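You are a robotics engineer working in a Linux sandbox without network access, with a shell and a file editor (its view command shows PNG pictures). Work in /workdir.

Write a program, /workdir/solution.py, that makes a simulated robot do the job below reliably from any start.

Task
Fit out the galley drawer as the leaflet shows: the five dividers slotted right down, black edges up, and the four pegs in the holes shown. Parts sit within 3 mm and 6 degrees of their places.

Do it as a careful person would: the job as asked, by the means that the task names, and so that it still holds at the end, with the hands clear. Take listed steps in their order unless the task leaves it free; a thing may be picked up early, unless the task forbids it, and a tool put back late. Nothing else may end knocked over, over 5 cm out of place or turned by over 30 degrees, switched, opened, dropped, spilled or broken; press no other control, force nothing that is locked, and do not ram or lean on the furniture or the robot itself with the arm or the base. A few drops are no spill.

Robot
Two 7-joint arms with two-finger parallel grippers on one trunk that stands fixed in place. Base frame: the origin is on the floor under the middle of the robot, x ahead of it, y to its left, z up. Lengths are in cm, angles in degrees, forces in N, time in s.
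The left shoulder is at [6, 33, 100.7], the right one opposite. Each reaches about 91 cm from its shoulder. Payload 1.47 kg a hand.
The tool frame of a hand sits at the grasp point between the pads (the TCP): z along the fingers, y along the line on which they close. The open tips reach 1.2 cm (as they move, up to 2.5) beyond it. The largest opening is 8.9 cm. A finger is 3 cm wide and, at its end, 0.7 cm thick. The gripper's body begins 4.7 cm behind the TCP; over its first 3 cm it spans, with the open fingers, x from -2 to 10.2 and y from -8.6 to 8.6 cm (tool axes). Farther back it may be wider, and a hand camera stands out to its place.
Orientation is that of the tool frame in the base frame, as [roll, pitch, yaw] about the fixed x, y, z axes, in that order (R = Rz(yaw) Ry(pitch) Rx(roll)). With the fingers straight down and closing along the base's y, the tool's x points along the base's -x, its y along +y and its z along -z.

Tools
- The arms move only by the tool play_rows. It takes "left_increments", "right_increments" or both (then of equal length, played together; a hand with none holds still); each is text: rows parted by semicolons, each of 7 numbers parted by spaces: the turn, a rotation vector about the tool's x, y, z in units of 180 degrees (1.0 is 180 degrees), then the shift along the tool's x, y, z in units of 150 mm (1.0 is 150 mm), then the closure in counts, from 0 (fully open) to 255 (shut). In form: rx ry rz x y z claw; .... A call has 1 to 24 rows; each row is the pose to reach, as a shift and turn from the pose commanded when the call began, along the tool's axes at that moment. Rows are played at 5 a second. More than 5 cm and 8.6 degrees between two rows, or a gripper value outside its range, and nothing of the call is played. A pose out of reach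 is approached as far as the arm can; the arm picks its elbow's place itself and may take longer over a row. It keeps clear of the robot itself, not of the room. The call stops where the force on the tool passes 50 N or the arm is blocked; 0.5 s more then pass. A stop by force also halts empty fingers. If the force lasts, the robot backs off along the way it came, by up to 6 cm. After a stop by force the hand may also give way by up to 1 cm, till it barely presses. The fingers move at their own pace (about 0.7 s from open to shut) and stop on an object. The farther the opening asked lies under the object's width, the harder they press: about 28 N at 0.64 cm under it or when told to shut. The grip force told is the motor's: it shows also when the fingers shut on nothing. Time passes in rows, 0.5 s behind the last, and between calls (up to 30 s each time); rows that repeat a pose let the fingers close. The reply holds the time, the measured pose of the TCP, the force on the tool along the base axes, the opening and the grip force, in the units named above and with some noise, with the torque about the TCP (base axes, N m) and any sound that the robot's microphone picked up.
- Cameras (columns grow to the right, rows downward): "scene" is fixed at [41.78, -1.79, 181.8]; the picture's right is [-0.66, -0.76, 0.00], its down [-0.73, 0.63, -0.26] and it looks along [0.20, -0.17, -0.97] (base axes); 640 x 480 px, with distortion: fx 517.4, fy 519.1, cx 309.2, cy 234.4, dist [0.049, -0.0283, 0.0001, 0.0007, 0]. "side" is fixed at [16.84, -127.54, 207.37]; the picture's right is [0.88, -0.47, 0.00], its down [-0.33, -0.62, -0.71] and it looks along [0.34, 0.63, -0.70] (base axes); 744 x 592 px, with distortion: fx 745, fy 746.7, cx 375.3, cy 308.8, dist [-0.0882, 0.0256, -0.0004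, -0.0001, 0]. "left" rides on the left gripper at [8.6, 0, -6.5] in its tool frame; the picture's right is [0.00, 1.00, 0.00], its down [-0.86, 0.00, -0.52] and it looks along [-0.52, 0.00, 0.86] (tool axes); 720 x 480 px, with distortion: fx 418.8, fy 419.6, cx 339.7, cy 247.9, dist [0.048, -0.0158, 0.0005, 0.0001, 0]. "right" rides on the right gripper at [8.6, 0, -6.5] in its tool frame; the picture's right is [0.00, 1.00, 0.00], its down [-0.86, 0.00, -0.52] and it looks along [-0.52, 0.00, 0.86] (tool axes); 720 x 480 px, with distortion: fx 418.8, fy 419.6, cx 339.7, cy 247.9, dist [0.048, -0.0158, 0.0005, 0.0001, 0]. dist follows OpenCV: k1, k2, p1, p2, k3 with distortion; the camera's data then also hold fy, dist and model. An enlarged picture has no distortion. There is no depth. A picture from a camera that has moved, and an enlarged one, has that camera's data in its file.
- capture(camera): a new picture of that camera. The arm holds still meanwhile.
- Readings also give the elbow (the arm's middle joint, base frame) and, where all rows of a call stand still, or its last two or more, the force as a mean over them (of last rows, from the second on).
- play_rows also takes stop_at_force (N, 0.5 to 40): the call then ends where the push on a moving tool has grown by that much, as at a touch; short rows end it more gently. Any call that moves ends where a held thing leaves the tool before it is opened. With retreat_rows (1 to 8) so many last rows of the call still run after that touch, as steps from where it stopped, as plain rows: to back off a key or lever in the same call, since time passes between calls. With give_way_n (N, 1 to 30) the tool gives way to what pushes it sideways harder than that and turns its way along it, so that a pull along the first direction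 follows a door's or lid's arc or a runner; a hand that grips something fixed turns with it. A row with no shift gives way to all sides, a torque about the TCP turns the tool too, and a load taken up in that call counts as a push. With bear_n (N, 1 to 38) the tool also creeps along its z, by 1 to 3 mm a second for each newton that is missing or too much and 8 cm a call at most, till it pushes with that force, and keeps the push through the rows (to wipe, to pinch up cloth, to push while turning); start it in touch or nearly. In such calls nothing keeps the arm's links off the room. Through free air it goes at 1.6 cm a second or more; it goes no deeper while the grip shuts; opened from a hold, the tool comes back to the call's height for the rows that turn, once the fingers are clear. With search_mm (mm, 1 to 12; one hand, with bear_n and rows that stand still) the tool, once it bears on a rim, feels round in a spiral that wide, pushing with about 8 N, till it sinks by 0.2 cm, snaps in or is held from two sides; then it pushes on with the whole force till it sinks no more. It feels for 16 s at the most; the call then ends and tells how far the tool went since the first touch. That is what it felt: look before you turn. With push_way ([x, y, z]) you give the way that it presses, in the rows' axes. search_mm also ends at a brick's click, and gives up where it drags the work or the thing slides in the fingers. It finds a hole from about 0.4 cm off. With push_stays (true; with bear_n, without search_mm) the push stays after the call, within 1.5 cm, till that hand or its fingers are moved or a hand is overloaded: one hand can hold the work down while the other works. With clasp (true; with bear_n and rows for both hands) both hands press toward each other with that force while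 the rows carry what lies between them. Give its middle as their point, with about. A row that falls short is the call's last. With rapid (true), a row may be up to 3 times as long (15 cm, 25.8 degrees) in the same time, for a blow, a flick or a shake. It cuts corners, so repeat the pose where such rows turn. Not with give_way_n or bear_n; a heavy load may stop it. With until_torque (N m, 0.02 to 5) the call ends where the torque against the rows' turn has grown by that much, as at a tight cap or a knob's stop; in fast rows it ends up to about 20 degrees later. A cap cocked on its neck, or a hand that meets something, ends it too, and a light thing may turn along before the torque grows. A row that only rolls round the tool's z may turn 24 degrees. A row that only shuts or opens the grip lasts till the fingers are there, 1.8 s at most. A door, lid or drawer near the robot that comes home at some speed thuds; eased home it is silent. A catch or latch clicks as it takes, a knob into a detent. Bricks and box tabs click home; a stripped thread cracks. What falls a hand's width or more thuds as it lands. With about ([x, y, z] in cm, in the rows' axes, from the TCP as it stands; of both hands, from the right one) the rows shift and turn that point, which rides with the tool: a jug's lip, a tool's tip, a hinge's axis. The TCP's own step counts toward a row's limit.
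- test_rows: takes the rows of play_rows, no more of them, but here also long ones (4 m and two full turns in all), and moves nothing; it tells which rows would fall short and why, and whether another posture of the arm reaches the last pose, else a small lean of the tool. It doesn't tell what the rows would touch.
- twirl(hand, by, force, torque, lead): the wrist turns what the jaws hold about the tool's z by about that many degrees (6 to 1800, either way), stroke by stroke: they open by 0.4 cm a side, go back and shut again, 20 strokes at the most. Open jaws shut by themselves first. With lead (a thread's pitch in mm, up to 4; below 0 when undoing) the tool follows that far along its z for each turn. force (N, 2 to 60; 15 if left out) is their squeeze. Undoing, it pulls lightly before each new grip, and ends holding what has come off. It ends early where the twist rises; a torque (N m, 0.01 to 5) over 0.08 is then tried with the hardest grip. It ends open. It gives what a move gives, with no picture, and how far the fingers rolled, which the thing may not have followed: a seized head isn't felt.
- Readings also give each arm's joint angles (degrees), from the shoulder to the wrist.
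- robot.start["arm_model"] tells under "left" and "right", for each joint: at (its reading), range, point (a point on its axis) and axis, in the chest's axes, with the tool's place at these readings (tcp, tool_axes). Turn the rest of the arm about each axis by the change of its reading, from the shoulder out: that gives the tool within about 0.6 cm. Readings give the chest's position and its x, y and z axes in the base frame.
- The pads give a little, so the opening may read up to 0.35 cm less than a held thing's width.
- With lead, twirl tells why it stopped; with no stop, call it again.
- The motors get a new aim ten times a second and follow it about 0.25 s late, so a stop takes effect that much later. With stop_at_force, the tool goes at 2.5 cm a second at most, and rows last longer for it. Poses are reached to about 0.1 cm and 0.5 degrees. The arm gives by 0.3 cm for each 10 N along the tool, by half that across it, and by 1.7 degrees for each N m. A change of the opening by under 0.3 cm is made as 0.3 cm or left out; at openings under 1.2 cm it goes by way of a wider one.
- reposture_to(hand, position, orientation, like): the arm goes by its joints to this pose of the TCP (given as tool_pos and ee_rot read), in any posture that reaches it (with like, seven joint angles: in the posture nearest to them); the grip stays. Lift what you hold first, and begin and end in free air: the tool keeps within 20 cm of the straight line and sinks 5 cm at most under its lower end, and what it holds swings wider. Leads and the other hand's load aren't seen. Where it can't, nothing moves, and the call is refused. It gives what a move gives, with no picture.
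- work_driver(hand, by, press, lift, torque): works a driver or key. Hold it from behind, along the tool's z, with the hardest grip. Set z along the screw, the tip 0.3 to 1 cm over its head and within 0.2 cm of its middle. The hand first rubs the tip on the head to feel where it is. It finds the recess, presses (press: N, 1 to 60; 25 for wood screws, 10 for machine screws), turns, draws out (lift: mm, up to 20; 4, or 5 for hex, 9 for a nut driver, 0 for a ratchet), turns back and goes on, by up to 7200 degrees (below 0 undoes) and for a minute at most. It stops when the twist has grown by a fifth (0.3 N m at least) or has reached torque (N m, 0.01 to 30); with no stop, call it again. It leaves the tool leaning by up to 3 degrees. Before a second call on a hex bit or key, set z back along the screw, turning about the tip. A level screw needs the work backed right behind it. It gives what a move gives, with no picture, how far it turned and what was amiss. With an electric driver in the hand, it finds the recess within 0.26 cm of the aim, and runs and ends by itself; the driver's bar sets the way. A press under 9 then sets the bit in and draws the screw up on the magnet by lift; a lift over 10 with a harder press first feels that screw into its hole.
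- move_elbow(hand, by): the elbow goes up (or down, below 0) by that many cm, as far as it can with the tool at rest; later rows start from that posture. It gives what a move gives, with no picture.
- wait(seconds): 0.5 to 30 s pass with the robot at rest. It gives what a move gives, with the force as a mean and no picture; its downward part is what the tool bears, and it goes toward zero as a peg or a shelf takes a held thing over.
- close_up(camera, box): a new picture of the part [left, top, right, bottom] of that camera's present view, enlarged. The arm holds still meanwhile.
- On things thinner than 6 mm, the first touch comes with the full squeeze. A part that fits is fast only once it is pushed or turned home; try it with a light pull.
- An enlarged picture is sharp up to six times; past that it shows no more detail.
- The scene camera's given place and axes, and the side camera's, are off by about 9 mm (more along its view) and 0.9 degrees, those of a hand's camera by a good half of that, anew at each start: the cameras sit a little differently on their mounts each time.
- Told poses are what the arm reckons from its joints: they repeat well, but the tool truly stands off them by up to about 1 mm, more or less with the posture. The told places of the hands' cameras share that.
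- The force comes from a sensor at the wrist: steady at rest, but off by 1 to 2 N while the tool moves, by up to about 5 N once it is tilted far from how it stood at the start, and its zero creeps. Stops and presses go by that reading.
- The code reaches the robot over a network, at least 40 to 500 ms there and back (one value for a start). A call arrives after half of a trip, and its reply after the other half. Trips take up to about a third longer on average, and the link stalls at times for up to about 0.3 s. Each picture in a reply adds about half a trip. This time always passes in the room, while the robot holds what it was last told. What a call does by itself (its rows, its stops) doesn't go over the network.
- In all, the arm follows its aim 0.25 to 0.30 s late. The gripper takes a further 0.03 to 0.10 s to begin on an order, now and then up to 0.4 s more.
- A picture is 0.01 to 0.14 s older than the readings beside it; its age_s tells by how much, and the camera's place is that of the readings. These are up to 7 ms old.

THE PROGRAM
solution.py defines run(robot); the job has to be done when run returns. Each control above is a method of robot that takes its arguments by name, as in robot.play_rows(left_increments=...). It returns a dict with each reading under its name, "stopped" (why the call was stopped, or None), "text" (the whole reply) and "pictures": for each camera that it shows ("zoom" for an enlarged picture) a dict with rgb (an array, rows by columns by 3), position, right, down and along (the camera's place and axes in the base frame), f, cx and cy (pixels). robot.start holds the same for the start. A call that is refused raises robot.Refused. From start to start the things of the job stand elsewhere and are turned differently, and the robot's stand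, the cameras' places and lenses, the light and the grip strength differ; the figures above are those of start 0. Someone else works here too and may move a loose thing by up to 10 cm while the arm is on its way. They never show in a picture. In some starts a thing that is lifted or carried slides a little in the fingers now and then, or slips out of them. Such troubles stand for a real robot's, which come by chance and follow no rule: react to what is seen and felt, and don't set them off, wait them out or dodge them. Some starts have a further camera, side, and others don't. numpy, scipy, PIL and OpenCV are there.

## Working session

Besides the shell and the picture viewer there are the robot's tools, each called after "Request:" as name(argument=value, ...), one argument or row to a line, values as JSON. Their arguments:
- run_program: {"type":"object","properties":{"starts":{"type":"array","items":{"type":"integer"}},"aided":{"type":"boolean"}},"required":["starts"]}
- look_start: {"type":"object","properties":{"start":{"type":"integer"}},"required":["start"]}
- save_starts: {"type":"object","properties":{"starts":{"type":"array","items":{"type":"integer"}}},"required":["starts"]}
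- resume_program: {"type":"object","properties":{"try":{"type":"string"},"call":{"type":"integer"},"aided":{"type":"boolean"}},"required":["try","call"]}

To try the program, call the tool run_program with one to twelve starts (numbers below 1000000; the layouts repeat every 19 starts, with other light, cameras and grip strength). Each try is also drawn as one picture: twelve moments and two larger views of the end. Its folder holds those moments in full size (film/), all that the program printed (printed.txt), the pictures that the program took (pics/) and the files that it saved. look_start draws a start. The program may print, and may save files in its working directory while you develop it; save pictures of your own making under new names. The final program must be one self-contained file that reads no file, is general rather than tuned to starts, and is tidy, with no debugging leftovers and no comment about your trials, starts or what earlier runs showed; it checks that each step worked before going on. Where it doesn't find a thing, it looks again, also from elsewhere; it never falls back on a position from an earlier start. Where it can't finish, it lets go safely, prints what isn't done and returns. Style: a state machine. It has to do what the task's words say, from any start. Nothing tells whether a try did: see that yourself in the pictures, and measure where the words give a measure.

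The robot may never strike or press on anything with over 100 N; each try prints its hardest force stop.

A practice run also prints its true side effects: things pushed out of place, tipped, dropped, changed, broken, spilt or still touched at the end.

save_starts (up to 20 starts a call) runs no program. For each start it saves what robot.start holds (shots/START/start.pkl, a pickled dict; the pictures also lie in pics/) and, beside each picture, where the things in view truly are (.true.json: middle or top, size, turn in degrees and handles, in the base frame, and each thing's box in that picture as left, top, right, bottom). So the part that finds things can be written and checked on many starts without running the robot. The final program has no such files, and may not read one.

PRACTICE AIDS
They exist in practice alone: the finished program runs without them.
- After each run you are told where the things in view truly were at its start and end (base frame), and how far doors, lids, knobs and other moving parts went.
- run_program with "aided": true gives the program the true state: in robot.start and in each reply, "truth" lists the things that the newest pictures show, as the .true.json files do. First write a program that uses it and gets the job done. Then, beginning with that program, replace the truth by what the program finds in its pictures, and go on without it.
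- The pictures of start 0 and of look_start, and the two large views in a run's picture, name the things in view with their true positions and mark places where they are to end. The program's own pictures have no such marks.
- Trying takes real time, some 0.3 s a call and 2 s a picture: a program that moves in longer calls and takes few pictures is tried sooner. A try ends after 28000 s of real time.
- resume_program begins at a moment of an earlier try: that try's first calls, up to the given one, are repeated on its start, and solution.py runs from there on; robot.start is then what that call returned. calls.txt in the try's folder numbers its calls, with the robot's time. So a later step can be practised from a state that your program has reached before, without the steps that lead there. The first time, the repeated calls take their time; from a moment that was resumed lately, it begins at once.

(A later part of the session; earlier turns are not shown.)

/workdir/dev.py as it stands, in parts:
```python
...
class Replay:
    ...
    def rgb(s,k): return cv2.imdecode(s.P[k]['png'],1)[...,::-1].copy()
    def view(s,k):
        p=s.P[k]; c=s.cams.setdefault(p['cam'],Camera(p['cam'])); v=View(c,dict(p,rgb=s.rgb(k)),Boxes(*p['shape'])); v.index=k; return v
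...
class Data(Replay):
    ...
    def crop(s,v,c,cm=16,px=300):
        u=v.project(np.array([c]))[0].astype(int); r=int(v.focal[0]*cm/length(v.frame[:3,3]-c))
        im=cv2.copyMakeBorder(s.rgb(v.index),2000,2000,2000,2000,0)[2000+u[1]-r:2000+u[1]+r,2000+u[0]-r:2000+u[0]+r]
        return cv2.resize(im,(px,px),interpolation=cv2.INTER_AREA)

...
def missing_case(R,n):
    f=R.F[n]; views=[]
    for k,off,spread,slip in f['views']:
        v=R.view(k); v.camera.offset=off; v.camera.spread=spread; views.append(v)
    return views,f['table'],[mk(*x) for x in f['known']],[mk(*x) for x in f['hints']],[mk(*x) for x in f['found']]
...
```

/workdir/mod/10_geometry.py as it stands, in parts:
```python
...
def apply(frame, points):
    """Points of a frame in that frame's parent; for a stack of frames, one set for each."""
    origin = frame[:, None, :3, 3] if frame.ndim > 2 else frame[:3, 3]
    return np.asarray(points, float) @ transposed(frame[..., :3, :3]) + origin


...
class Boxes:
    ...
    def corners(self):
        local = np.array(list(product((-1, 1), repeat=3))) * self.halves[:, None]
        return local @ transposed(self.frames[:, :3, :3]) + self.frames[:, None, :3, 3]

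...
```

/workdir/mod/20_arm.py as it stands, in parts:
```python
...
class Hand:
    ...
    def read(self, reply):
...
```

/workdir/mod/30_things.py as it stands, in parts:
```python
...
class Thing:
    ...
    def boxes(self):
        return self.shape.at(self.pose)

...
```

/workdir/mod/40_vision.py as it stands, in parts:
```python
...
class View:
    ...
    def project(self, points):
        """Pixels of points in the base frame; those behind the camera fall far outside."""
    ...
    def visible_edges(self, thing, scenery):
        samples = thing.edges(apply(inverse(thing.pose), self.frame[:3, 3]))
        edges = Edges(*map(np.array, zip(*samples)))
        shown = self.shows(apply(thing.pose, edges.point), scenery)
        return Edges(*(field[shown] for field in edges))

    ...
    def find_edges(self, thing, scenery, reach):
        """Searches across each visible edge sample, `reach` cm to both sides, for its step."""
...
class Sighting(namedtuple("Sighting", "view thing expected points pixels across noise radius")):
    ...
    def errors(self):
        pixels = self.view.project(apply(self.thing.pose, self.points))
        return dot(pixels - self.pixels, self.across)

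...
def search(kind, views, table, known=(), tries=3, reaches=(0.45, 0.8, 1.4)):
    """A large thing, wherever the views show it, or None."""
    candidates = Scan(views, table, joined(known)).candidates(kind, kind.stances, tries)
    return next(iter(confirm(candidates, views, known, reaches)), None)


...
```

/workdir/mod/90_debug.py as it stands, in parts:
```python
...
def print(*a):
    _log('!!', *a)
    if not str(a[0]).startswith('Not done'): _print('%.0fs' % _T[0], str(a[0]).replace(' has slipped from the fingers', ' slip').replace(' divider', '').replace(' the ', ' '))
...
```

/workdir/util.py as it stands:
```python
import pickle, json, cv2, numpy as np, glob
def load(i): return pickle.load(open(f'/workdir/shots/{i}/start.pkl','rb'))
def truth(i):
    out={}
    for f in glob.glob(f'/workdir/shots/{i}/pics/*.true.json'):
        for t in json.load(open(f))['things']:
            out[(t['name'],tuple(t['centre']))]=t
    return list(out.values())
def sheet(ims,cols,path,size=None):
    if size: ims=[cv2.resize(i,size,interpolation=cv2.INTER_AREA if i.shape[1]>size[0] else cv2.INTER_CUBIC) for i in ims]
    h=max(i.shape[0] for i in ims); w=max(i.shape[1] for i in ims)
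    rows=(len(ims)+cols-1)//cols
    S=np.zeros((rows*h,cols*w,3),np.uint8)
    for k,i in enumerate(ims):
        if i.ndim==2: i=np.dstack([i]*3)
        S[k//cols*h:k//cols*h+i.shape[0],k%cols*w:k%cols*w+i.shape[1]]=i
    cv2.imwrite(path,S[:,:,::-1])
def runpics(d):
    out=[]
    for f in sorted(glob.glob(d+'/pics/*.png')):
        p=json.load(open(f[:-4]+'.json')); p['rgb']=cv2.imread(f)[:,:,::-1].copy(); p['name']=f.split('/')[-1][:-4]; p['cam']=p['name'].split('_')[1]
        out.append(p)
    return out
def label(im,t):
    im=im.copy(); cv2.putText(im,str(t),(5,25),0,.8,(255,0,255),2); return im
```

Request:
run_program(
  starts=[58,59,60,61,62,63,64,65,66,67,68,69],
)

```text
start 58: the program ran to its end; ended at 1126 s after 635 calls; force stops 0; side effects: none; picture: runs/022_start58/film.png
truly, at the start (base frame, cm): galley drawer middle [71.5, 12.1, 77.9], turned -90.0 degrees; cross divider middle [73.5, 47.4, 76.9], turned -12.0 degrees; cross divider middle [72.5, 42.5, 76.9], turned -12.0 degrees; cross divider middle [71.4, 37.7, 76.9], turned -12.0 degrees; comb divider middle [72.0, -13.0, 76.9], turned 0.0 degrees; comb divider middle [72.0, -18.0, 76.9], turned 0.0 degrees; bowl peg middle [56.3, -18.9, 77.5], turned -137.0 degrees; bowl peg middle [70.1, -33.2, 77.5], turned -102.0 degrees; bowl peg middle [66.0, -31.8, 77.5], turned -90.0 degrees; bowl peg middle [88.8, -24.5, 77.5], turned 8.0 degrees
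truly, at the end (base frame, cm): galley drawer middle [70.0, 11.7, 77.9], turned -90.0 degrees; cross divider middle [71.1, 13.8, 78.1], turned 0.0 degrees; cross divider middle [71.1, 7.8, 78.1], turned 0.0 degrees; cross divider middle [71.2, 1.8, 78.1], turned 0.0 degrees; comb divider middle [74.8, 5.4, 78.1], turned -90.0 degrees; comb divider middle [67.5, 5.3, 78.1], turned -90.0 degrees; bowl peg middle [75.0, 25.3, 78.1], turned 170.0 degrees; bowl peg middle [67.0, 25.2, 78.1], turned -10.0 degrees; bowl peg middle [75.0, 18.3, 78.1], turned -21.0 degrees; bowl peg middle [67.1, 18.2, 78.1], turned 84.0 degrees
570s pick: peg slip
694s pick: peg slip
END t=1125 cpu=127 setbacks=2 open=0

start 59: the program ran to its end; ended at 755 s after 455 calls; force stops 0; side effects: none; picture: runs/022_start59/film.png
truly, at the start (base frame, cm): galley drawer middle [72.3, 9.8, 77.9], turned -87.0 degrees; cross divider middle [66.6, 47.6, 76.9], turned 5.0 degrees; cross divider middle [67.1, 42.6, 76.9], turned 5.0 degrees; cross divider middle [67.5, 37.7, 76.9], turned 5.0 degrees; comb divider middle [72.0, -13.0, 76.9], turned 0.0 degrees; comb divider middle [72.0, -18.0, 76.9], turned 0.0 degrees; bowl peg middle [60.6, -30.1, 77.5], turned -108.0 degrees; bowl peg middle [72.1, -33.0, 77.5], turned -38.0 degrees; bowl peg middle [75.0, -24.3, 78.3], turned -90.0 degrees; bowl peg middle [88.3, -25.1, 75.0], turned -92.0 degrees
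truly, at the end (base frame, cm): galley drawer middle [71.1, 9.9, 77.9], turned -87.0 degrees; cross divider middle [72.1, 12.0, 78.1], turned 3.0 degrees; cross divider middle [72.4, 6.0, 78.1], turned 3.0 degrees; cross divider middle [72.7, 0.0, 78.1], turned 3.0 degrees; comb divider middle [76.1, 3.8, 78.1], turned -87.0 degrees; comb divider middle [69.0, 3.5, 78.1], turned -87.0 degrees; bowl peg middle [75.5, 23.7, 78.1], turned -149.0 degrees; bowl peg middle [75.9, 16.7, 78.1], turned 26.0 degrees; bowl peg middle [67.5, 23.3, 78.1], turned 3.0 degrees; bowl peg middle [67.9, 16.3, 78.1], turned -60.0 degrees; parts board middle [67.0, 42.9, 74.9], turned -85.0 degrees
END t=755 cpu=88 setbacks=0 open=0

start 60: the program ran to its end; ended at 837 s after 528 calls; force stops 0; side effects: none; picture: runs/022_start60/film.png
truly, at the start (base frame, cm): galley drawer middle [72.9, 5.8, 77.9], turned -93.0 degrees; cross divider middle [75.2, 42.6, 76.9], turned 13.0 degrees; cross divider middle [76.3, 37.7, 76.9], turned 13.0 degrees; cross divider middle [77.4, 32.8, 76.9], turned 13.0 degrees; comb divider middle [73.8, -17.4, 76.9], turned 2.0 degrees; comb divider middle [74.0, -22.4, 76.9], turned 2.0 degrees; bowl peg middle [60.6, -38.7, 77.5], turned 99.0 degrees; bowl peg middle [68.7, -34.6, 77.5], turned 67.0 degrees; bowl peg middle [76.1, -35.3, 77.5], turned -95.0 degrees; bowl peg middle [80.1, -40.6, 77.5], turned 25.0 degrees
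truly, at the end (base frame, cm): galley drawer middle [71.3, 6.0, 77.9], turned -93.0 degrees; cross divider middle [72.1, 2.0, 78.1], turned -3.0 degrees; cross divider middle [71.8, -4.0, 78.1], turned -3.0 degrees; cross divider middle [72.5, 8.0, 78.1], turned -3.0 degrees; comb divider middle [68.4, -0.2, 78.1], turned -93.0 degrees; comb divider middle [75.6, -0.6, 78.1], turned -93.0 degrees; bowl peg middle [76.9, 19.3, 78.1], turned 173.0 degrees; bowl peg middle [76.6, 12.3, 78.1], turned 139.0 degrees; bowl peg middle [68.9, 19.7, 78.1], turned -8.0 degrees; bowl peg middle [68.7, 12.7, 78.1], turned 112.0 degrees
292s pick: cross slip
END t=837 cpu=118 setbacks=1 open=0

start 61: the program ran to its end; ended at 747 s after 474 calls; force stops 0; side effects: none; picture: runs/022_start61/film.png
truly, at the start (base frame, cm): galley drawer middle [68.6, 6.2, 77.9], turned -84.0 degrees; cross divider middle [74.4, 40.7, 76.9], turned -3.0 degrees; cross divider middle [74.1, 35.7, 76.9], turned -3.0 degrees; cross divider middle [73.9, 30.7, 76.9], turned -3.0 degrees; comb divider middle [72.0, -18.0, 76.9], turned 0.0 degrees; comb divider middle [72.0, -23.0, 76.9], turned 0.0 degrees; bowl peg middle [69.4, -43.1, 77.5], turned 146.0 degrees; bowl peg middle [55.8, -24.0, 77.5], turned -137.0 degrees; bowl peg middle [88.9, -27.2, 77.5], turned 24.0 degrees; bowl peg middle [80.6, -39.8, 77.5], turned -65.0 degrees
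truly, at the end (base frame, cm): galley drawer middle [67.1, 5.7, 77.9], turned -84.0 degrees; cross divider middle [67.9, 7.8, 78.1], turned 6.0 degrees; cross divider middle [68.6, 1.9, 78.1], turned 6.0 degrees; cross divider middle [69.2, -4.1, 78.1], turned 6.0 degrees; comb divider middle [65.3, -0.8, 78.1], turned -84.0 degrees; comb divider middle [72.4, -0.1, 78.1], turned -84.0 degrees; bowl peg middle [71.4, 12.8, 78.1], turned -117.0 degrees; bowl peg middle [70.6, 19.7, 78.1], turned -55.0 degrees; bowl peg middle [63.4, 11.9, 78.1], turned 120.0 degrees; bowl peg middle [62.7, 18.9, 78.1], turned 31.0 degrees
END t=746 cpu=93 setbacks=0 open=0

start 62: the program ran to its end; ended at 751 s after 492 calls; force stops 0; side effects: none; picture: runs/022_start62/film.png
truly, at the start (base frame, cm): galley drawer middle [73.1, 10.7, 77.9], turned -84.0 degrees; cross divider middle [74.7, 44.2, 76.9], turned -1.0 degrees; cross divider middle [74.7, 39.2, 76.9], turned -1.0 degrees; cross divider middle [74.6, 34.2, 76.9], turned -1.0 degrees; comb divider middle [72.0, -13.0, 76.9], turned 0.0 degrees; comb divider middle [72.0, -18.0, 76.9], turned 0.0 degrees; bowl peg middle [56.5, -15.6, 77.5], turned 46.0 degrees; bowl peg middle [65.2, -30.9, 75.0], turned -179.0 degrees; bowl peg middle [69.9, -30.9, 77.5], turned -139.0 degrees; bowl peg middle [90.7, -24.6, 77.5], turned -167.0 degrees
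truly, at the end (base frame, cm): galley drawer middle [71.6, 10.6, 77.9], turned -84.0 degrees; cross divider middle [72.5, 12.7, 78.1], turned 6.0 degrees; cross divider middle [73.1, 6.7, 78.1], turned 6.0 degrees; cross divider middle [73.6, 0.7, 78.1], turned 5.0 degrees; comb divider middle [76.9, 4.7, 78.1], turned -85.0 degrees; comb divider middle [69.7, 4.0, 78.1], turned -84.0 degrees; bowl peg middle [75.4, 24.6, 78.1], turned 6.0 degrees; bowl peg middle [68.0, 16.8, 78.1], turned -30.0 degrees; bowl peg middle [76.0, 17.5, 78.1], turned -74.0 degrees; bowl peg middle [67.4, 23.7, 78.1], turned -71.0 degrees
END t=751 cpu=97 setbacks=0 open=0

start 63: the program ran to its end; ended at 1442 s after 778 calls; force stops 0; side effects: galley peg0 on the floor; picture: runs/022_start63/film.png
truly, at the start (base frame, cm): galley drawer middle [70.6, 10.3, 77.9], turned -84.0 degrees; cross divider middle [74.2, 48.1, 76.9], turned -15.0 degrees; cross divider middle [72.9, 43.3, 76.9], turned -15.0 degrees; cross divider middle [71.6, 38.4, 76.9], turned -15.0 degrees; comb divider middle [72.0, -13.0, 76.9], turned 0.0 degrees; comb divider middle [72.0, -18.0, 76.9], turned 0.0 degrees; bowl peg middle [56.2, -26.3, 77.5], turned 4.0 degrees; bowl peg middle [65.6, -33.6, 77.5], turned -154.0 degrees; bowl peg middle [86.3, -32.0, 77.5], turned -63.0 degrees; bowl peg middle [91.9, -17.9, 77.5], turned -143.0 degrees; parts board middle [72.0, -18.5, 74.9], turned -90.0 degrees
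truly, at the end (base frame, cm): galley drawer middle [62.7, 10.6, 77.9], turned -99.0 degrees; cross divider middle [64.1, 12.4, 78.1], turned -9.0 degrees; cross divider middle [63.2, 6.5, 78.1], turned -9.0 degrees; cross divider middle [62.3, 0.6, 78.1], turned -9.0 degrees; comb divider middle [59.3, 4.7, 78.1], turned -99.0 degrees; comb divider middle [66.4, 3.6, 78.1], turned -99.0 degrees; bowl peg middle [49.6, -7.4, 1.0], turned -99.0 degrees; bowl peg middle [69.7, 23.2, 78.1], turned 168.0 degrees; bowl peg middle [68.7, 16.3, 78.1], turned 3.0 degrees; bowl peg middle [61.8, 24.4, 78.1], turned -76.0 degrees
508s carry: peg slip
631s carry: peg slip
1144s choose: no peg can be brought to its place
GIVE UP []
END t=1442 cpu=932 setbacks=7 open=1

start 64: the program ran to its end; ended at 2000 s after 1101 calls; force stops 0; side effects: none; picture: runs/022_start64/film.png
truly, at the start (base frame, cm): galley drawer middle [67.9, 11.0, 77.9], turned -88.0 degrees; cross divider middle [75.9, 48.5, 76.9], turned -28.0 degrees; cross divider middle [73.6, 44.1, 76.9], turned -28.0 degrees; cross divider middle [71.2, 39.7, 76.9], turned -28.0 degrees; comb divider middle [72.0, -13.0, 76.9], turned 0.0 degrees; comb divider middle [72.0, -18.0, 76.9], turned 0.0 degrees; bowl peg middle [57.5, -25.0, 77.5], turned 13.0 degrees; bowl peg middle [66.9, -31.4, 77.5], turned -54.0 degrees; bowl peg middle [83.3, -34.8, 77.5], turned 134.0 degrees; bowl peg middle [79.3, -29.0, 77.5], turned 4.0 degrees
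truly, at the end (base frame, cm): galley drawer middle [66.5, 10.8, 77.9], turned -88.0 degrees; cross divider middle [67.4, 12.9, 78.1], turned 2.0 degrees; cross divider middle [67.7, 6.9, 78.1], turned 2.0 degrees; cross divider middle [67.9, 0.9, 78.1], turned 2.0 degrees; comb divider middle [71.4, 4.6, 78.1], turned -88.0 degrees; comb divider middle [64.2, 4.3, 78.1], turned -88.0 degrees; bowl peg middle [70.9, 24.5, 78.1], turned 52.0 degrees; bowl peg middle [71.2, 17.5, 78.1], turned 22.0 degrees; bowl peg middle [63.3, 17.2, 78.1], turned -133.0 degrees; bowl peg middle [63.0, 24.2, 78.1], turned 97.0 degrees
416s pick: comb slip
END t=1999 cpu=830 setbacks=1 open=0

start 65: the program ran to its end; ended at 772 s after 461 calls; force stops 0; side effects: none; picture: runs/022_start65/film.png
truly, at the start (base frame, cm): galley drawer middle [70.9, -0.4, 77.9], turned -87.0 degrees; cross divider middle [75.0, 38.4, 76.9], turned -3.0 degrees; cross divider middle [74.8, 33.4, 76.9], turned -3.0 degrees; cross divider middle [74.6, 28.5, 76.9], turned -3.0 degrees; comb divider middle [72.0, -23.0, 76.9], turned 0.0 degrees; comb divider middle [72.0, -28.0, 76.9], turned 0.0 degrees; bowl peg middle [56.3, -26.0, 77.5], turned -164.0 degrees; bowl peg middle [65.7, -40.3, 77.5], turned -49.0 degrees; bowl peg middle [75.1, -39.9, 77.5], turned 96.0 degrees; bowl peg middle [92.6, -31.4, 77.5], turned -63.0 degrees
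truly, at the end (base frame, cm): galley drawer middle [69.3, -0.5, 77.9], turned -88.0 degrees; cross divider middle [70.3, 1.6, 78.1], turned 2.0 degrees; cross divider middle [70.7, -10.5, 78.1], turned 2.0 degrees; cross divider middle [70.5, -4.4, 78.1], turned 2.0 degrees; comb divider middle [67.1, -6.9, 78.1], turned -88.0 degrees; comb divider middle [74.2, -6.7, 78.1], turned -88.0 degrees; bowl peg middle [73.9, 13.2, 78.1], turned -87.0 degrees; bowl peg middle [74.2, 6.2, 78.1], turned 13.0 degrees; bowl peg middle [65.9, 12.9, 78.1], turned -172.0 degrees; bowl peg middle [66.1, 5.9, 78.1], turned 43.0 degrees
END t=771 cpu=90 setbacks=0 open=0

start 66: the program ran to its end; ended at 1005 s after 596 calls; force stops 0; side effects: none; picture: runs/022_start66/film.png
truly, at the start (base frame, cm): galley drawer middle [67.8, -2.7, 77.9], turned -91.0 degrees; cross divider middle [70.3, 33.3, 76.9], turned 16.0 degrees; cross divider middle [71.7, 28.5, 76.9], turned 16.0 degrees; cross divider middle [73.0, 23.7, 76.9], turned 16.0 degrees; comb divider middle [69.8, -29.5, 76.9], turned -9.0 degrees; comb divider middle [69.0, -34.5, 76.9], turned -9.0 degrees; bowl peg middle [77.3, -50.9, 77.5], turned 48.0 degrees; bowl peg middle [65.1, -40.2, 78.3], turned -99.0 degrees; bowl peg middle [69.5, -47.9, 75.0], turned 171.0 degrees; bowl peg middle [85.1, -29.8, 77.5], turned 46.0 degrees; parts board middle [71.7, 28.5, 74.9], turned -74.0 degrees
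truly, at the end (base frame, cm): galley drawer middle [67.8, -2.7, 77.9], turned -91.0 degrees; cross divider middle [68.7, -12.7, 78.1], turned -1.0 degrees; cross divider middle [68.9, -0.7, 78.1], turned -1.0 degrees; cross divider middle [68.8, -6.7, 78.1], turned -1.0 degrees; comb divider middle [65.2, -9.0, 78.1], turned -91.0 degrees; comb divider middle [72.4, -9.1, 78.1], turned -91.0 degrees; bowl peg middle [72.9, 3.8, 78.1], turned 122.0 degrees; bowl peg middle [73.0, 10.8, 78.1], turned -26.0 degrees; bowl peg middle [64.9, 3.8, 78.1], turned -64.0 degrees; bowl peg middle [65.0, 10.9, 78.1], turned 141.0 degrees; parts board middle [68.9, -34.9, 74.9], turned -99.0 degrees
296s pick: cross slip
END t=1004 cpu=128 setbacks=1 open=0

start 67: the program ran to its end; ended at 1159 s after 661 calls; force stops 0; side effects: none; picture: runs/022_start67/film.png
truly, at the start (base frame, cm): galley drawer middle [73.6, -5.3, 77.9], turned -7.0 degrees; cross divider middle [68.0, 27.8, 76.9], turned -1.0 degrees; cross divider middle [68.0, 22.8, 76.9], turned -1.0 degrees; cross divider middle [67.9, 17.8, 76.9], turned -1.0 degrees; comb divider middle [73.6, -27.6, 76.9], turned -7.0 degrees; comb divider middle [73.0, -32.6, 76.9], turned -7.0 degrees; bowl peg middle [61.6, -47.4, 77.5], turned 81.0 degrees; bowl peg middle [68.9, -53.5, 77.5], turned -21.0 degrees; bowl peg middle [74.9, -50.3, 77.5], turned 21.0 degrees; bowl peg middle [92.1, -43.4, 77.5], turned -148.0 degrees; parts board middle [68.0, 22.8, 74.9], turned -91.0 degrees; parts board middle [72.9, -33.1, 74.9], turned -97.0 degrees
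truly, at the end (base frame, cm): galley drawer middle [72.2, -5.4, 77.9], turned -5.0 degrees; cross divider middle [82.3, -5.2, 78.1], turned -95.0 degrees; cross divider middle [76.3, -4.7, 78.1], turned -95.0 degrees; cross divider middle [70.4, -4.2, 78.1], turned -95.0 degrees; comb divider middle [79.0, -1.3, 78.1], turned -5.0 degrees; comb divider middle [78.4, -8.5, 78.1], turned -5.0 degrees; bowl peg middle [59.3, 0.9, 78.1], turned 91.0 degrees; bowl peg middle [66.3, 0.2, 78.1], turned -11.0 degrees; bowl peg middle [58.6, -7.1, 78.1], turned 31.0 degrees; bowl peg middle [65.5, -7.7, 78.1], turned -154.0 degrees
402s carry: comb slip
586s pick: left hand did not get hold of comb
660s hand_over: comb slip
END t=1158 cpu=188 setbacks=3 open=0

start 68: the program ran to its end; ended at 907 s after 515 calls; force stops 0; side effects: none; picture: runs/022_start68/film.png
truly, at the start (base frame, cm): galley drawer middle [73.2, -5.2, 77.9], turned -87.0 degrees; cross divider middle [70.4, 32.5, 76.9], turned 2.0 degrees; cross divider middle [70.6, 27.5, 76.9], turned 2.0 degrees; cross divider middle [70.8, 22.5, 76.9], turned 2.0 degrees; comb divider middle [72.0, -28.0, 76.9], turned 0.0 degrees; comb divider middle [72.0, -33.0, 76.9], turned 0.0 degrees; bowl peg middle [55.4, -34.6, 77.5], turned 95.0 degrees; bowl peg middle [71.1, -44.8, 77.5], turned -168.0 degrees; bowl peg middle [76.2, -48.3, 77.5], turned -99.0 degrees; bowl peg middle [89.3, -34.6, 77.5], turned 107.0 degrees; parts board middle [72.0, -33.5, 74.9], turned -90.0 degrees
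truly, at the end (base frame, cm): galley drawer middle [71.5, -5.5, 77.9], turned -87.0 degrees; cross divider middle [73.0, -15.5, 78.1], turned 3.0 degrees; cross divider middle [72.7, -9.5, 78.1], turned 3.0 degrees; cross divider middle [72.5, -3.5, 78.1], turned 2.0 degrees; comb divider middle [69.3, -12.0, 78.1], turned -88.0 degrees; comb divider middle [76.4, -11.7, 78.1], turned -88.0 degrees; bowl peg middle [75.9, 8.2, 78.1], turned -172.0 degrees; bowl peg middle [76.2, 1.2, 78.1], turned -86.0 degrees; bowl peg middle [67.9, 7.8, 78.1], turned 9.0 degrees; bowl peg middle [68.3, 0.8, 78.1], turned -163.0 degrees
END t=906 cpu=93 setbacks=0 open=0

start 69: the program ran to its end; ended at 1073 s after 632 calls; force stops 0; side effects: none; picture: runs/022_start69/film.png
truly, at the start (base frame, cm): galley drawer middle [73.5, 10.6, 77.9], turned -95.0 degrees; cross divider middle [75.8, 48.2, 76.9], turned -14.0 degrees; cross divider middle [74.5, 43.3, 76.9], turned -14.0 degrees; cross divider middle [73.3, 38.5, 76.9], turned -14.0 degrees; comb divider middle [72.0, -13.0, 76.9], turned 0.0 degrees; comb divider middle [72.0, -18.0, 76.9], turned 0.0 degrees; bowl peg middle [60.2, -37.2, 77.5], turned 104.0 degrees; bowl peg middle [55.4, -22.6, 77.5], turned -126.0 degrees; bowl peg middle [71.1, -37.2, 77.5], turned -95.0 degrees; bowl peg middle [88.2, -29.4, 77.5], turned -141.0 degrees; parts board middle [72.0, -18.5, 74.9], turned -90.0 degrees
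truly, at the end (base frame, cm): galley drawer middle [71.9, 11.0, 77.9], turned -94.0 degrees; cross divider middle [73.1, 12.9, 78.1], turned -4.0 degrees; cross divider middle [72.7, 6.9, 78.1], turned -4.0 degrees; cross divider middle [72.2, 0.9, 78.1], turned -4.0 degrees; comb divider middle [76.1, 4.2, 78.1], turned -95.0 degrees; comb divider middle [68.9, 4.8, 78.1], turned -95.0 degrees; bowl peg middle [77.4, 17.1, 78.1], turned 158.0 degrees; bowl peg middle [77.9, 24.1, 78.1], turned 4.0 degrees; bowl peg middle [70.0, 24.7, 78.1], turned 8.0 degrees; bowl peg middle [69.4, 17.7, 78.1], turned -75.0 degrees
76s calibrate: too few views show drawer
END t=1072 cpu=168 setbacks=1 open=0
```

```bash
cd /workdir; cat > tmp/chk.py <<'E'
E
G='STATE (pick|hand_over|set_down|move|drag)|missing|!!|SLIP|SOUND' ./st 22 63 450 900; echo; G='STATE (pick|hand_over|set_down|move|drag)|missing|!!|SLIP|SOUND' ./st 22 64 380 2000; echo; ./lg 22 69 'too few' 32 0 | grep -v repose
```

```text
 486.8 STATE pick left peg at (-13.5, 4) cost 2.8 tool [-0.81 0. 2.65] [0.57 -0. -0.82] W2.0+1.4 [56.3 -26.4 77.3] t0
 508.2 SLIP in reposture_to ('left', array([58.2, -21. , 91.1]), array([0.46, -0.29, -0.84])) ('right', array([35. , -43. , 100.9]), array([0.17, 0. , -0.98]))
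 508.2 !! carry: the peg has slipped from the fingers
 581.1 missing#52 40s v94-108 
 581.1 STATE pick right peg at (-13.5, 4) cost 3.5 tool [-1.08 0. 3.31] [0.77 -0. -0.64] W2.0+1.4 [65.7 -33.7 77.3] t0
 630.6 SLIP in reposture_to ('left', array([35. , 42.9, 100.9]), array([0.17, 0. , -0.98])) ('right', array([69.4, 22.3, 88.6]), array([0.3 , 0.7 , -0.65]))
 630.6 !! carry: the peg has slipped from the fingers
 702.9 missing#58 60s v112-126 peg[69.1 20.7 76.6] t90 683/919/13 
 755.1 missing#63 75s v112-132 peg[69.1 20.7 76.6] t90 822/1106/17 
 828.8 missing#68 130s v112-140 peg[69.1 20.7 76.5] t89 1222/1717/25 

 398.2 STATE pick right comb at (6.38, 3.6) cost 4.2 tool [0. 0. 2.68] [0. -0. -1.] W0.6+1.4 [72. -18. 76.9] t1
 415.8 SLIP in play_rows ('left', array([35., 43., 101.]), array([0.17, 0. , -0.98])) ('right', array([72.3, -18. , 85.8]), array([0.01, -0.02, -1.]))
 415.8 !! pick: the comb has slipped from the fingers
 501.1 missing#36 88s v72-86 com[72. -13.2 76.8] t2 499/513/12 
 556.2 missing#42 93s v72-92 com[72. -13.1 76.9] t0 673/695/15 
 635.5 missing#48 125s v72-100 com[72. -13.1 76.8] t1 946/971/22 
 713.2 missing#54 171s v72-108 com[72. -13.2 76.8] t2 1274/1319/31 com[72.1 -16. 76.2] t89 866/1132/30
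 713.2 STATE drag right [-2.13 -2.12] cost -11.1 tool [-1.2 0. 2.44] [0. -0. -1.] W0.0+0.0 GRAZE [72.1 -16. 76.2] t89
 841.5 missing#60 14s v112-126 com[72. -13.1 76.9] t1 482/494/11 com[71.8 -16.2 76.1] t90 401/478/13 
 841.5 STATE drag right [-2.12 -2.12] cost -10.8 tool [-1.2 -0. 2.44] [0. -0. -1.] W0.0+0.0 GRAZE [71.8 -16.2 76.1] t90
 961.2 missing#66 16s v130-144 com[72. -13.1 76.9] t1 507/532/12 com[71.7 -16.2 76.1] t90 405/477/13 
 961.2 STATE drag right [-2.12 -2.12] cost -10.8 tool [-1.2 0. 2.44] [0. -0. -1.] W0.0+0.0 GRAZE [71.7 -16.2 76.1] t90
1083.2 missing#72 41s v148-162 com[72. -13.1 76.9] t1 481/491/11 com[71.7 -16.1 76.1] t90 305/331/14
1083.2 STATE drag right [-2.12 -2.12] cost -10.8 tool [-1.2 0. 2.44] [0. -0. -1.] W0.0+0.0 GRAZE [71.7 -16.1 76.1] t90
1213.0 missing#78 70s v166-180 com[72. -13.2 76.9] t1 488/499/11 com[71.7 -16.1 76.1] t90 343/385/13
1213.0 STATE drag right [-2.12 -2.12] cost -10.8 tool [-1.2 0. 2.44] [0. -0. -1.] W0.0+0.0 GRAZE [71.7 -16.1 76.1] t90
1339.4 missing#84 18s v184-198 com[72. -13.2 76.9] t1 483/492/11 com[71.7 -16.3 76.2] t90 404/504/13 
1339.4 STATE drag right [-2.12 -2.12] cost -10.7 tool [-1.2 0. 2.44] [0. -0. -1.] W0.0+0.0 GRAZE [71.7 -16.3 76.2] t90
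1461.3 missing#90 20s v202-216 com[72. -13.1 76.9] t1 510/538/12 com[71.7 -16.2 76.1] t89 407/482/13 
1461.3 STATE pick right comb at (6.38, 3.6) cost 4.8 tool [0. 0. 2.68] [0. -0. -1.] W0.6+1.4 [72. -13.1 76.9] t1
1548.4 STATE pick right comb at (6.38, -3.6) cost 8.8 tool [-6. -1.82 0.] [0. 1. -0.] W5.0+1.4 GRAZE [71.7 -16.2 76.1] t89
1569.4 STATE hand_over
1636.6 STATE pick right peg at (-13.5, 4) cost 2.6 tool [-1.08 0. 3.31] [0.77 -0. -0.64] W2.0+1.4 [57.5 -25.1 77.4] t0
1719.0 STATE pick right peg at (-6.5, 4) cost 1.8 tool [-0.81 0. 3.55] [0.57 -0. -0.82] W2.0+1.4 [67. -31.4 77.4] t0
1813.5 STATE pick right peg at (-13.5, -4) cost 1.9 tool [-1.08 0. 3.31] [0.77 -0. -0.64] W2.0+1.4 [79.5 -29.1 77.2] t0
1880.3 STATE pick right peg at (-6.5, -4) cost 1.9 tool [-0.81 0. 3.55] [0.57 -0. -0.82] W2.0+1.4 [83.5 -34.9 77.1] t0
1943.9 STATE move_drawer left [6.57 1.53] cost 3.8 tool [7. -12.15 6.49] [0. -0. -1.] W2.7+1.4 [61.2 9.3 74.] t0
1999.2 missing#168 0s v332-338

 76.4 search [3] dra[75. 11.2 74.] t0 247/295/1
 76.4 search [4] dra[75.4 11.5 74.] t0 207/217/1
 76.4 search [5] dra[74.4 10.2 74.] t0 264/304/1
 76.4 search [6] dra[74.2 10.4 74.] t0 247/283/1
 76.4 search [7] dra[74.2 10.3 74.] t0 292/323/1
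 76.4 search [8] dra[74.3 10.7 74.] t0 276/299/1
 76.4 search [9] dra[74.3 10.7 74.] t0 272/300/1
 76.4 search [10] dra[74.7 10.2 74.] t0 222/325/1
 76.4 search [11] dra[74.7 10.3 74.] t0 193/285/1
 76.4 search [12] dra[74.7 10.3 74.] t0 221/313/1
 76.4 search [13] dra[74.8 10.4 74.] t0 219/285/1
 76.4 search [14] dra[74.7 10.5 74.] t0 227/277/1
 76.4 search [15] dra[75. 11.2 74.] t0 248/295/1
 76.4 search [16] dra[75.4 11.5 74.] t0 207/217/1
 76.4 !! calibrate: too few views show the drawer
```

View /workdir/runs/022_start63/film.png

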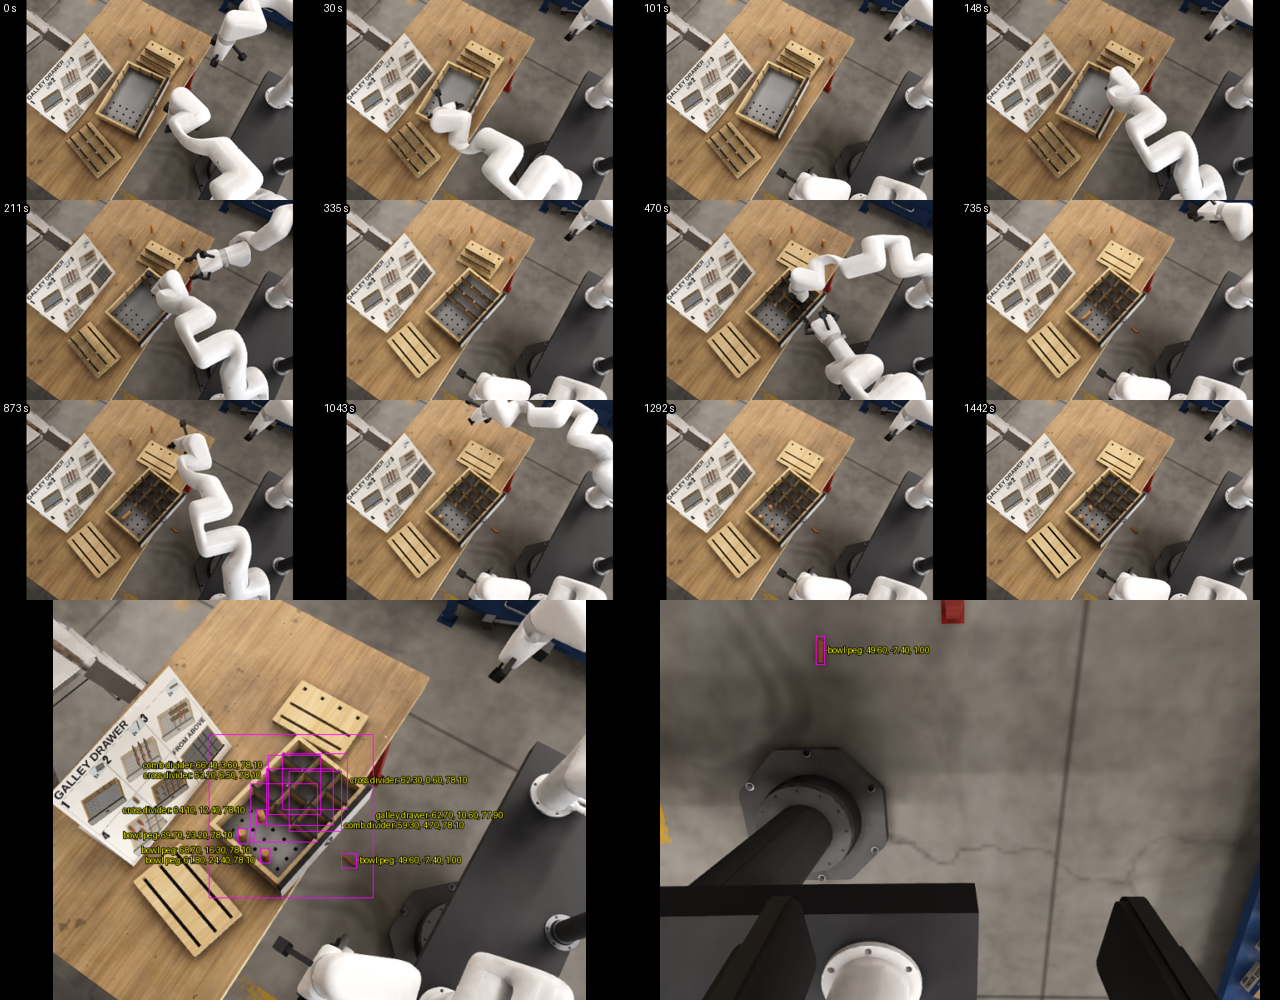

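```bash
cd /workdir && ./lg 22 64 'STATE drag' 0 14 2 | grep -v repose; cat > tmp/a9.py <<'E'
exec(open('dev.py').read())
R=Replay(22,64)
views,table,known,hints,found=missing_case(R,36)
c=np.array([72.1,-16,76.2]); ims=[]
for v in views[3:]:
    u=v.project(c[None])[0]
    if (u>0).all() and (u<v.size).all(): ims.append(label(Data.crop(R,v,c,15,330),'%d %s'%(v.index,v.camera.name)))
views,table,known,hints,found=missing_case(R,84)
for v in views[5:]:
    u=v.project(c[None])[0]
    if (u>0).all() and (u<v.size).all(): ims.append(label(Data.crop(R,v,c,15,330),'%d %s'%(v.index,v.camera.name)))
sheet(ims[2:10]+ims[-8:-4],4,'tmp/a9.png')
E
OMP_NUM_THREADS=1 python tmp/a9.py
```

```text
 713.2 STATE drag right [-2.13 -2.12] cost -11.1 tool [-1.2 0. 2.44] [0. -0. -1.] W0.0+0.0 GRAZE [72.1 -16. 76.2] t89
 745.1 grip right 0 -> 0.0 [0.4 -1. -0.2]
 750.7 fit#55 [109, 110, 111] comb 75/81/2 d=[0.01 0.11 -0.56 -2.23 1.12 0.13]
 752.7 slide right True to [70.86 -15.98 86.01] err [0.05 0.01 -0.04] rot 0.17 F [0.3 -1. -0.3] w 0.0 slack 4.5
 759.5 STOP play_rows stopped in row 2 (right hand): the force on the tool changed by as much as was asked; the commanded pose now lies on the row's line, as far along as the tool got
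 759.5 slide right False to [70.86 -15.98 78.31] err [-0.01 -0.06 0.58] rot 0.13 F [0. -1.3 0.4] w 0.0 slack 5.4
 761.6 slide right True to [68.72 -18.16 78.89] err [0.29 0.29 0.] rot 0.57 F [2.4 2.7 5.7] w 0.0 slack 7.8
 765.3 slide right True to [69.01 -17.87 86.09] err [-0.26 -0.21 -0.62] rot 0.64 F [0.2 -0.4 -0.5] w 0.0 slack 7.2
 765.3 STATE find_parts
--
 841.5 STATE drag right [-2.12 -2.12] cost -10.8 tool [-1.2 -0. 2.44] [0. -0. -1.] W0.0+0.0 GRAZE [71.8 -16.2 76.1] t90
 863.0 grip right 0 -> 0.0 [0.2 -0.8 -0.3]
 868.0 fit#61 [127, 128, 129] comb 61/82/2 d=[0.12 -0.09 -0.01 -4.95 1.09 0.07]
 870.1 slide right True to [70.58 -16.13 85.93] err [-0.04 -0.05 0.01] rot 0.41 F [0.4 -0.9 -0.1] w 0.0 slack 4.9
 876.8 STOP play_rows stopped in row 2 (right hand): the force on the tool changed by as much as was asked; the commanded pose now lies on the row's line, as far along as the tool got
 876.8 slide right False to [70.58 -16.13 78.23] err [-0.03 0.03 0.64] rot 0.10 F [0.1 -0.6 0.5] w 0.0 slack 5.7
 878.7 slide right True to [68.43 -18.22 78.87] err [0.34 0.34 0.03] rot 0.72 F [2.9 3. 7.] w 0.0 slack 8.1
 882.5 slide right True to [68.77 -17.88 86.1] err [-0.23 -0.3 -0.62] rot 0.67 F [0.3 -0.6 -0.5] w 0.0 slack 7.4
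 882.5 STATE find_parts
```

View /workdir/tmp/a9.png

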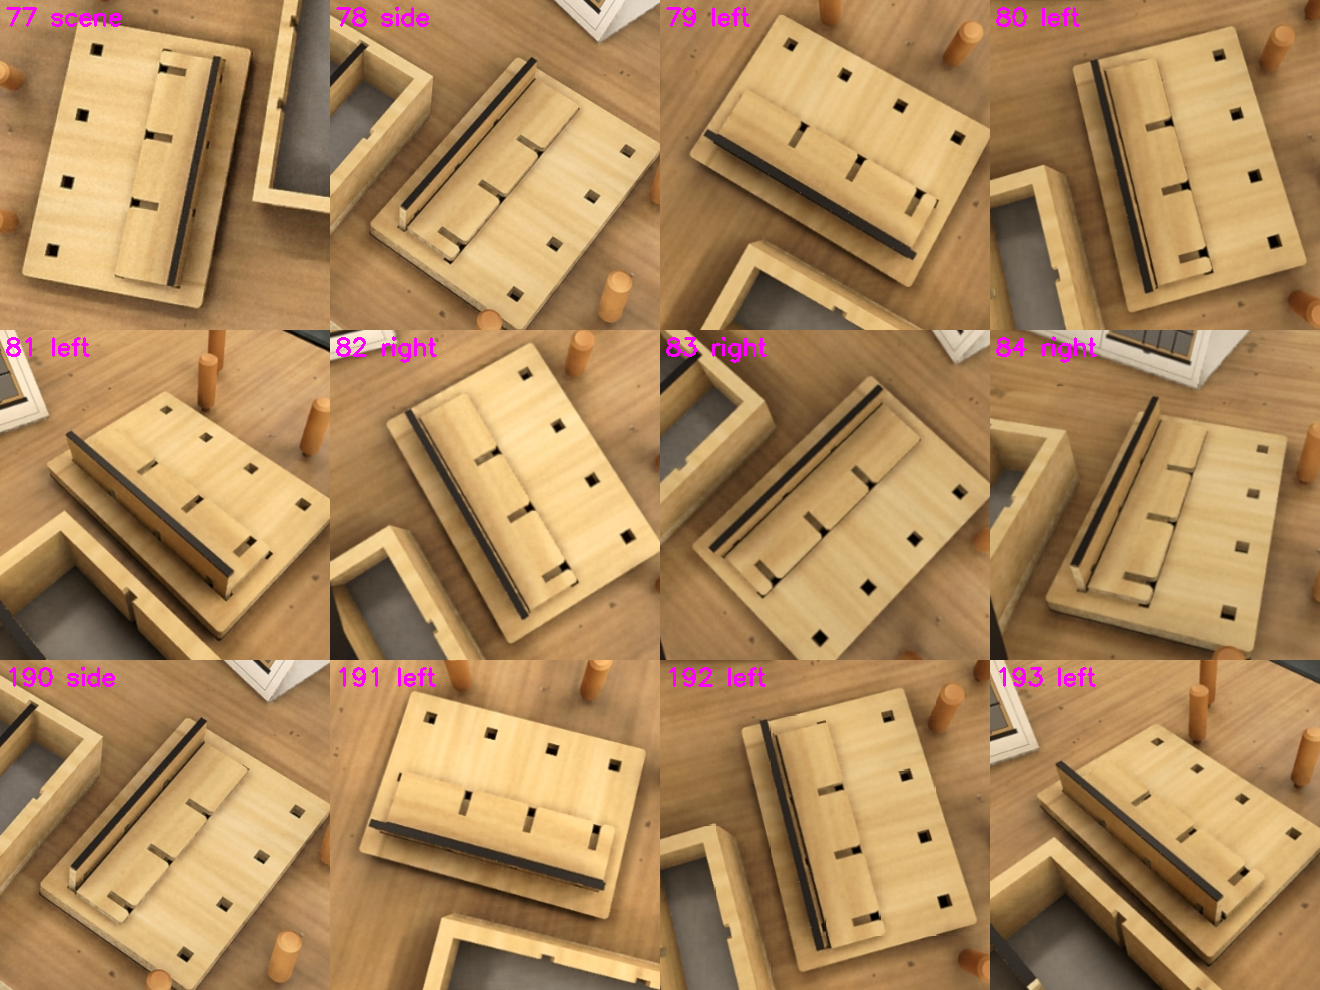

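```bash
cd /workdir && grep -E "search|CAL" runs/022_start69/log.txt | sed -n 17,36p | awk '{print $3,$NF}' | tr '\n' ' '; echo; for d in runs/02[02]_start*; do echo -n "${d##*start}:"; awk '/STATE calibrate/{f=1} /CAL|!!/{if(f)exit} f&&/search/{split($NF,a,"/"); if(a[2]>0) printf "%.2f\n", a[1]/a[2]; else print 0}' $d/log.txt | sort -n | head -3 | tr '\n' ' '; done; cat > tmp/a9.py <<'E'
exec(open('dev.py').read())
R=Replay(22,69); ims=[]
for k in (10,11):
    v=R.view(k); d=search(Drawer,[v],74); print(d.agreement)
    s=v.find_edges(d,d.boxes(),.06); ok=abs(s.errors())<2*s.noise
    im=cv2.resize(R.rgb(k),None,fx=2,fy=2,interpolation=cv2.INTER_CUBIC)
    e=v.visible_edges(d,d.boxes())
    for u in v.project(apply(d.pose,e.point)): cv2.circle(im,tuple((u*2+.5).round().astype(int).tolist()),2,(255,0,0),-1)
    for u in v.project(apply(d.pose,s.points[ok])): cv2.circle(im,tuple((u*2+.5).round().astype(int).tolist()),2,(0,255,255),-1)
    u=v.project(d.boxes().corners().reshape(-1,3))*2; lo=np.maximum(u.min(0),0).astype(int); hi=u.max(0).astype(int)
    ims.append(cv2.resize(im[lo[1]:hi[1],lo[0]:hi[0]],(700,600)))
sheet(ims,2,'tmp/a9.png')
E
OMP_NUM_THREADS=1 python tmp/a9.py
```

```text
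[17] 240/295/1 [17] 60/64/1 [18] 246/295/1 [19] 203/217/1 [20] 269/304/1 [21] 242/282/1 [22] 294/324/1 [23] 281/301/1 [24] 272/298/1 [25] 250/324/1 [26] 230/286/1 [27] 232/312/1 [28] 255/284/1 [29] 210/276/1 [30] 246/295/1 [31] 205/217/1 [74.53 -0.13] [32] 59/64/1 
39:0.94 0.94 0.96 40:0.93 0.94 0.95 41:0.93 0.95 0.95 42:0.93 0.94 0.95 43:0.93 0.94 0.95 44:0.96 0.96 0.96 45:0.76 0.79 0.80 46:0.91 0.92 0.93 47:0.94 0.95 0.96 48:0.88 0.88 0.89 49:0.91 0.92 0.93 50:0.93 0.93 0.93 58:0 0.94 0.94 59:0 0 0.88 60:0.90 0.91 0.91 61:0.88 0.88 0.93 62:0.91 0.93 0.95 63:0.88 0.89 0.90 64:0.77 0.78 0.93 65:0.62 0.71 0.85 66:0.93 0.93 0.94 67:0.83 0.88 0.88 68:0.88 0.90 0.90 69:0.68 0.68 0.71 Agreement(count=np.int64(221), expected=np.int64(326), views=np.int64(1))
Agreement(count=np.int64(187), expected=np.int64(285), views=np.int64(1))
```

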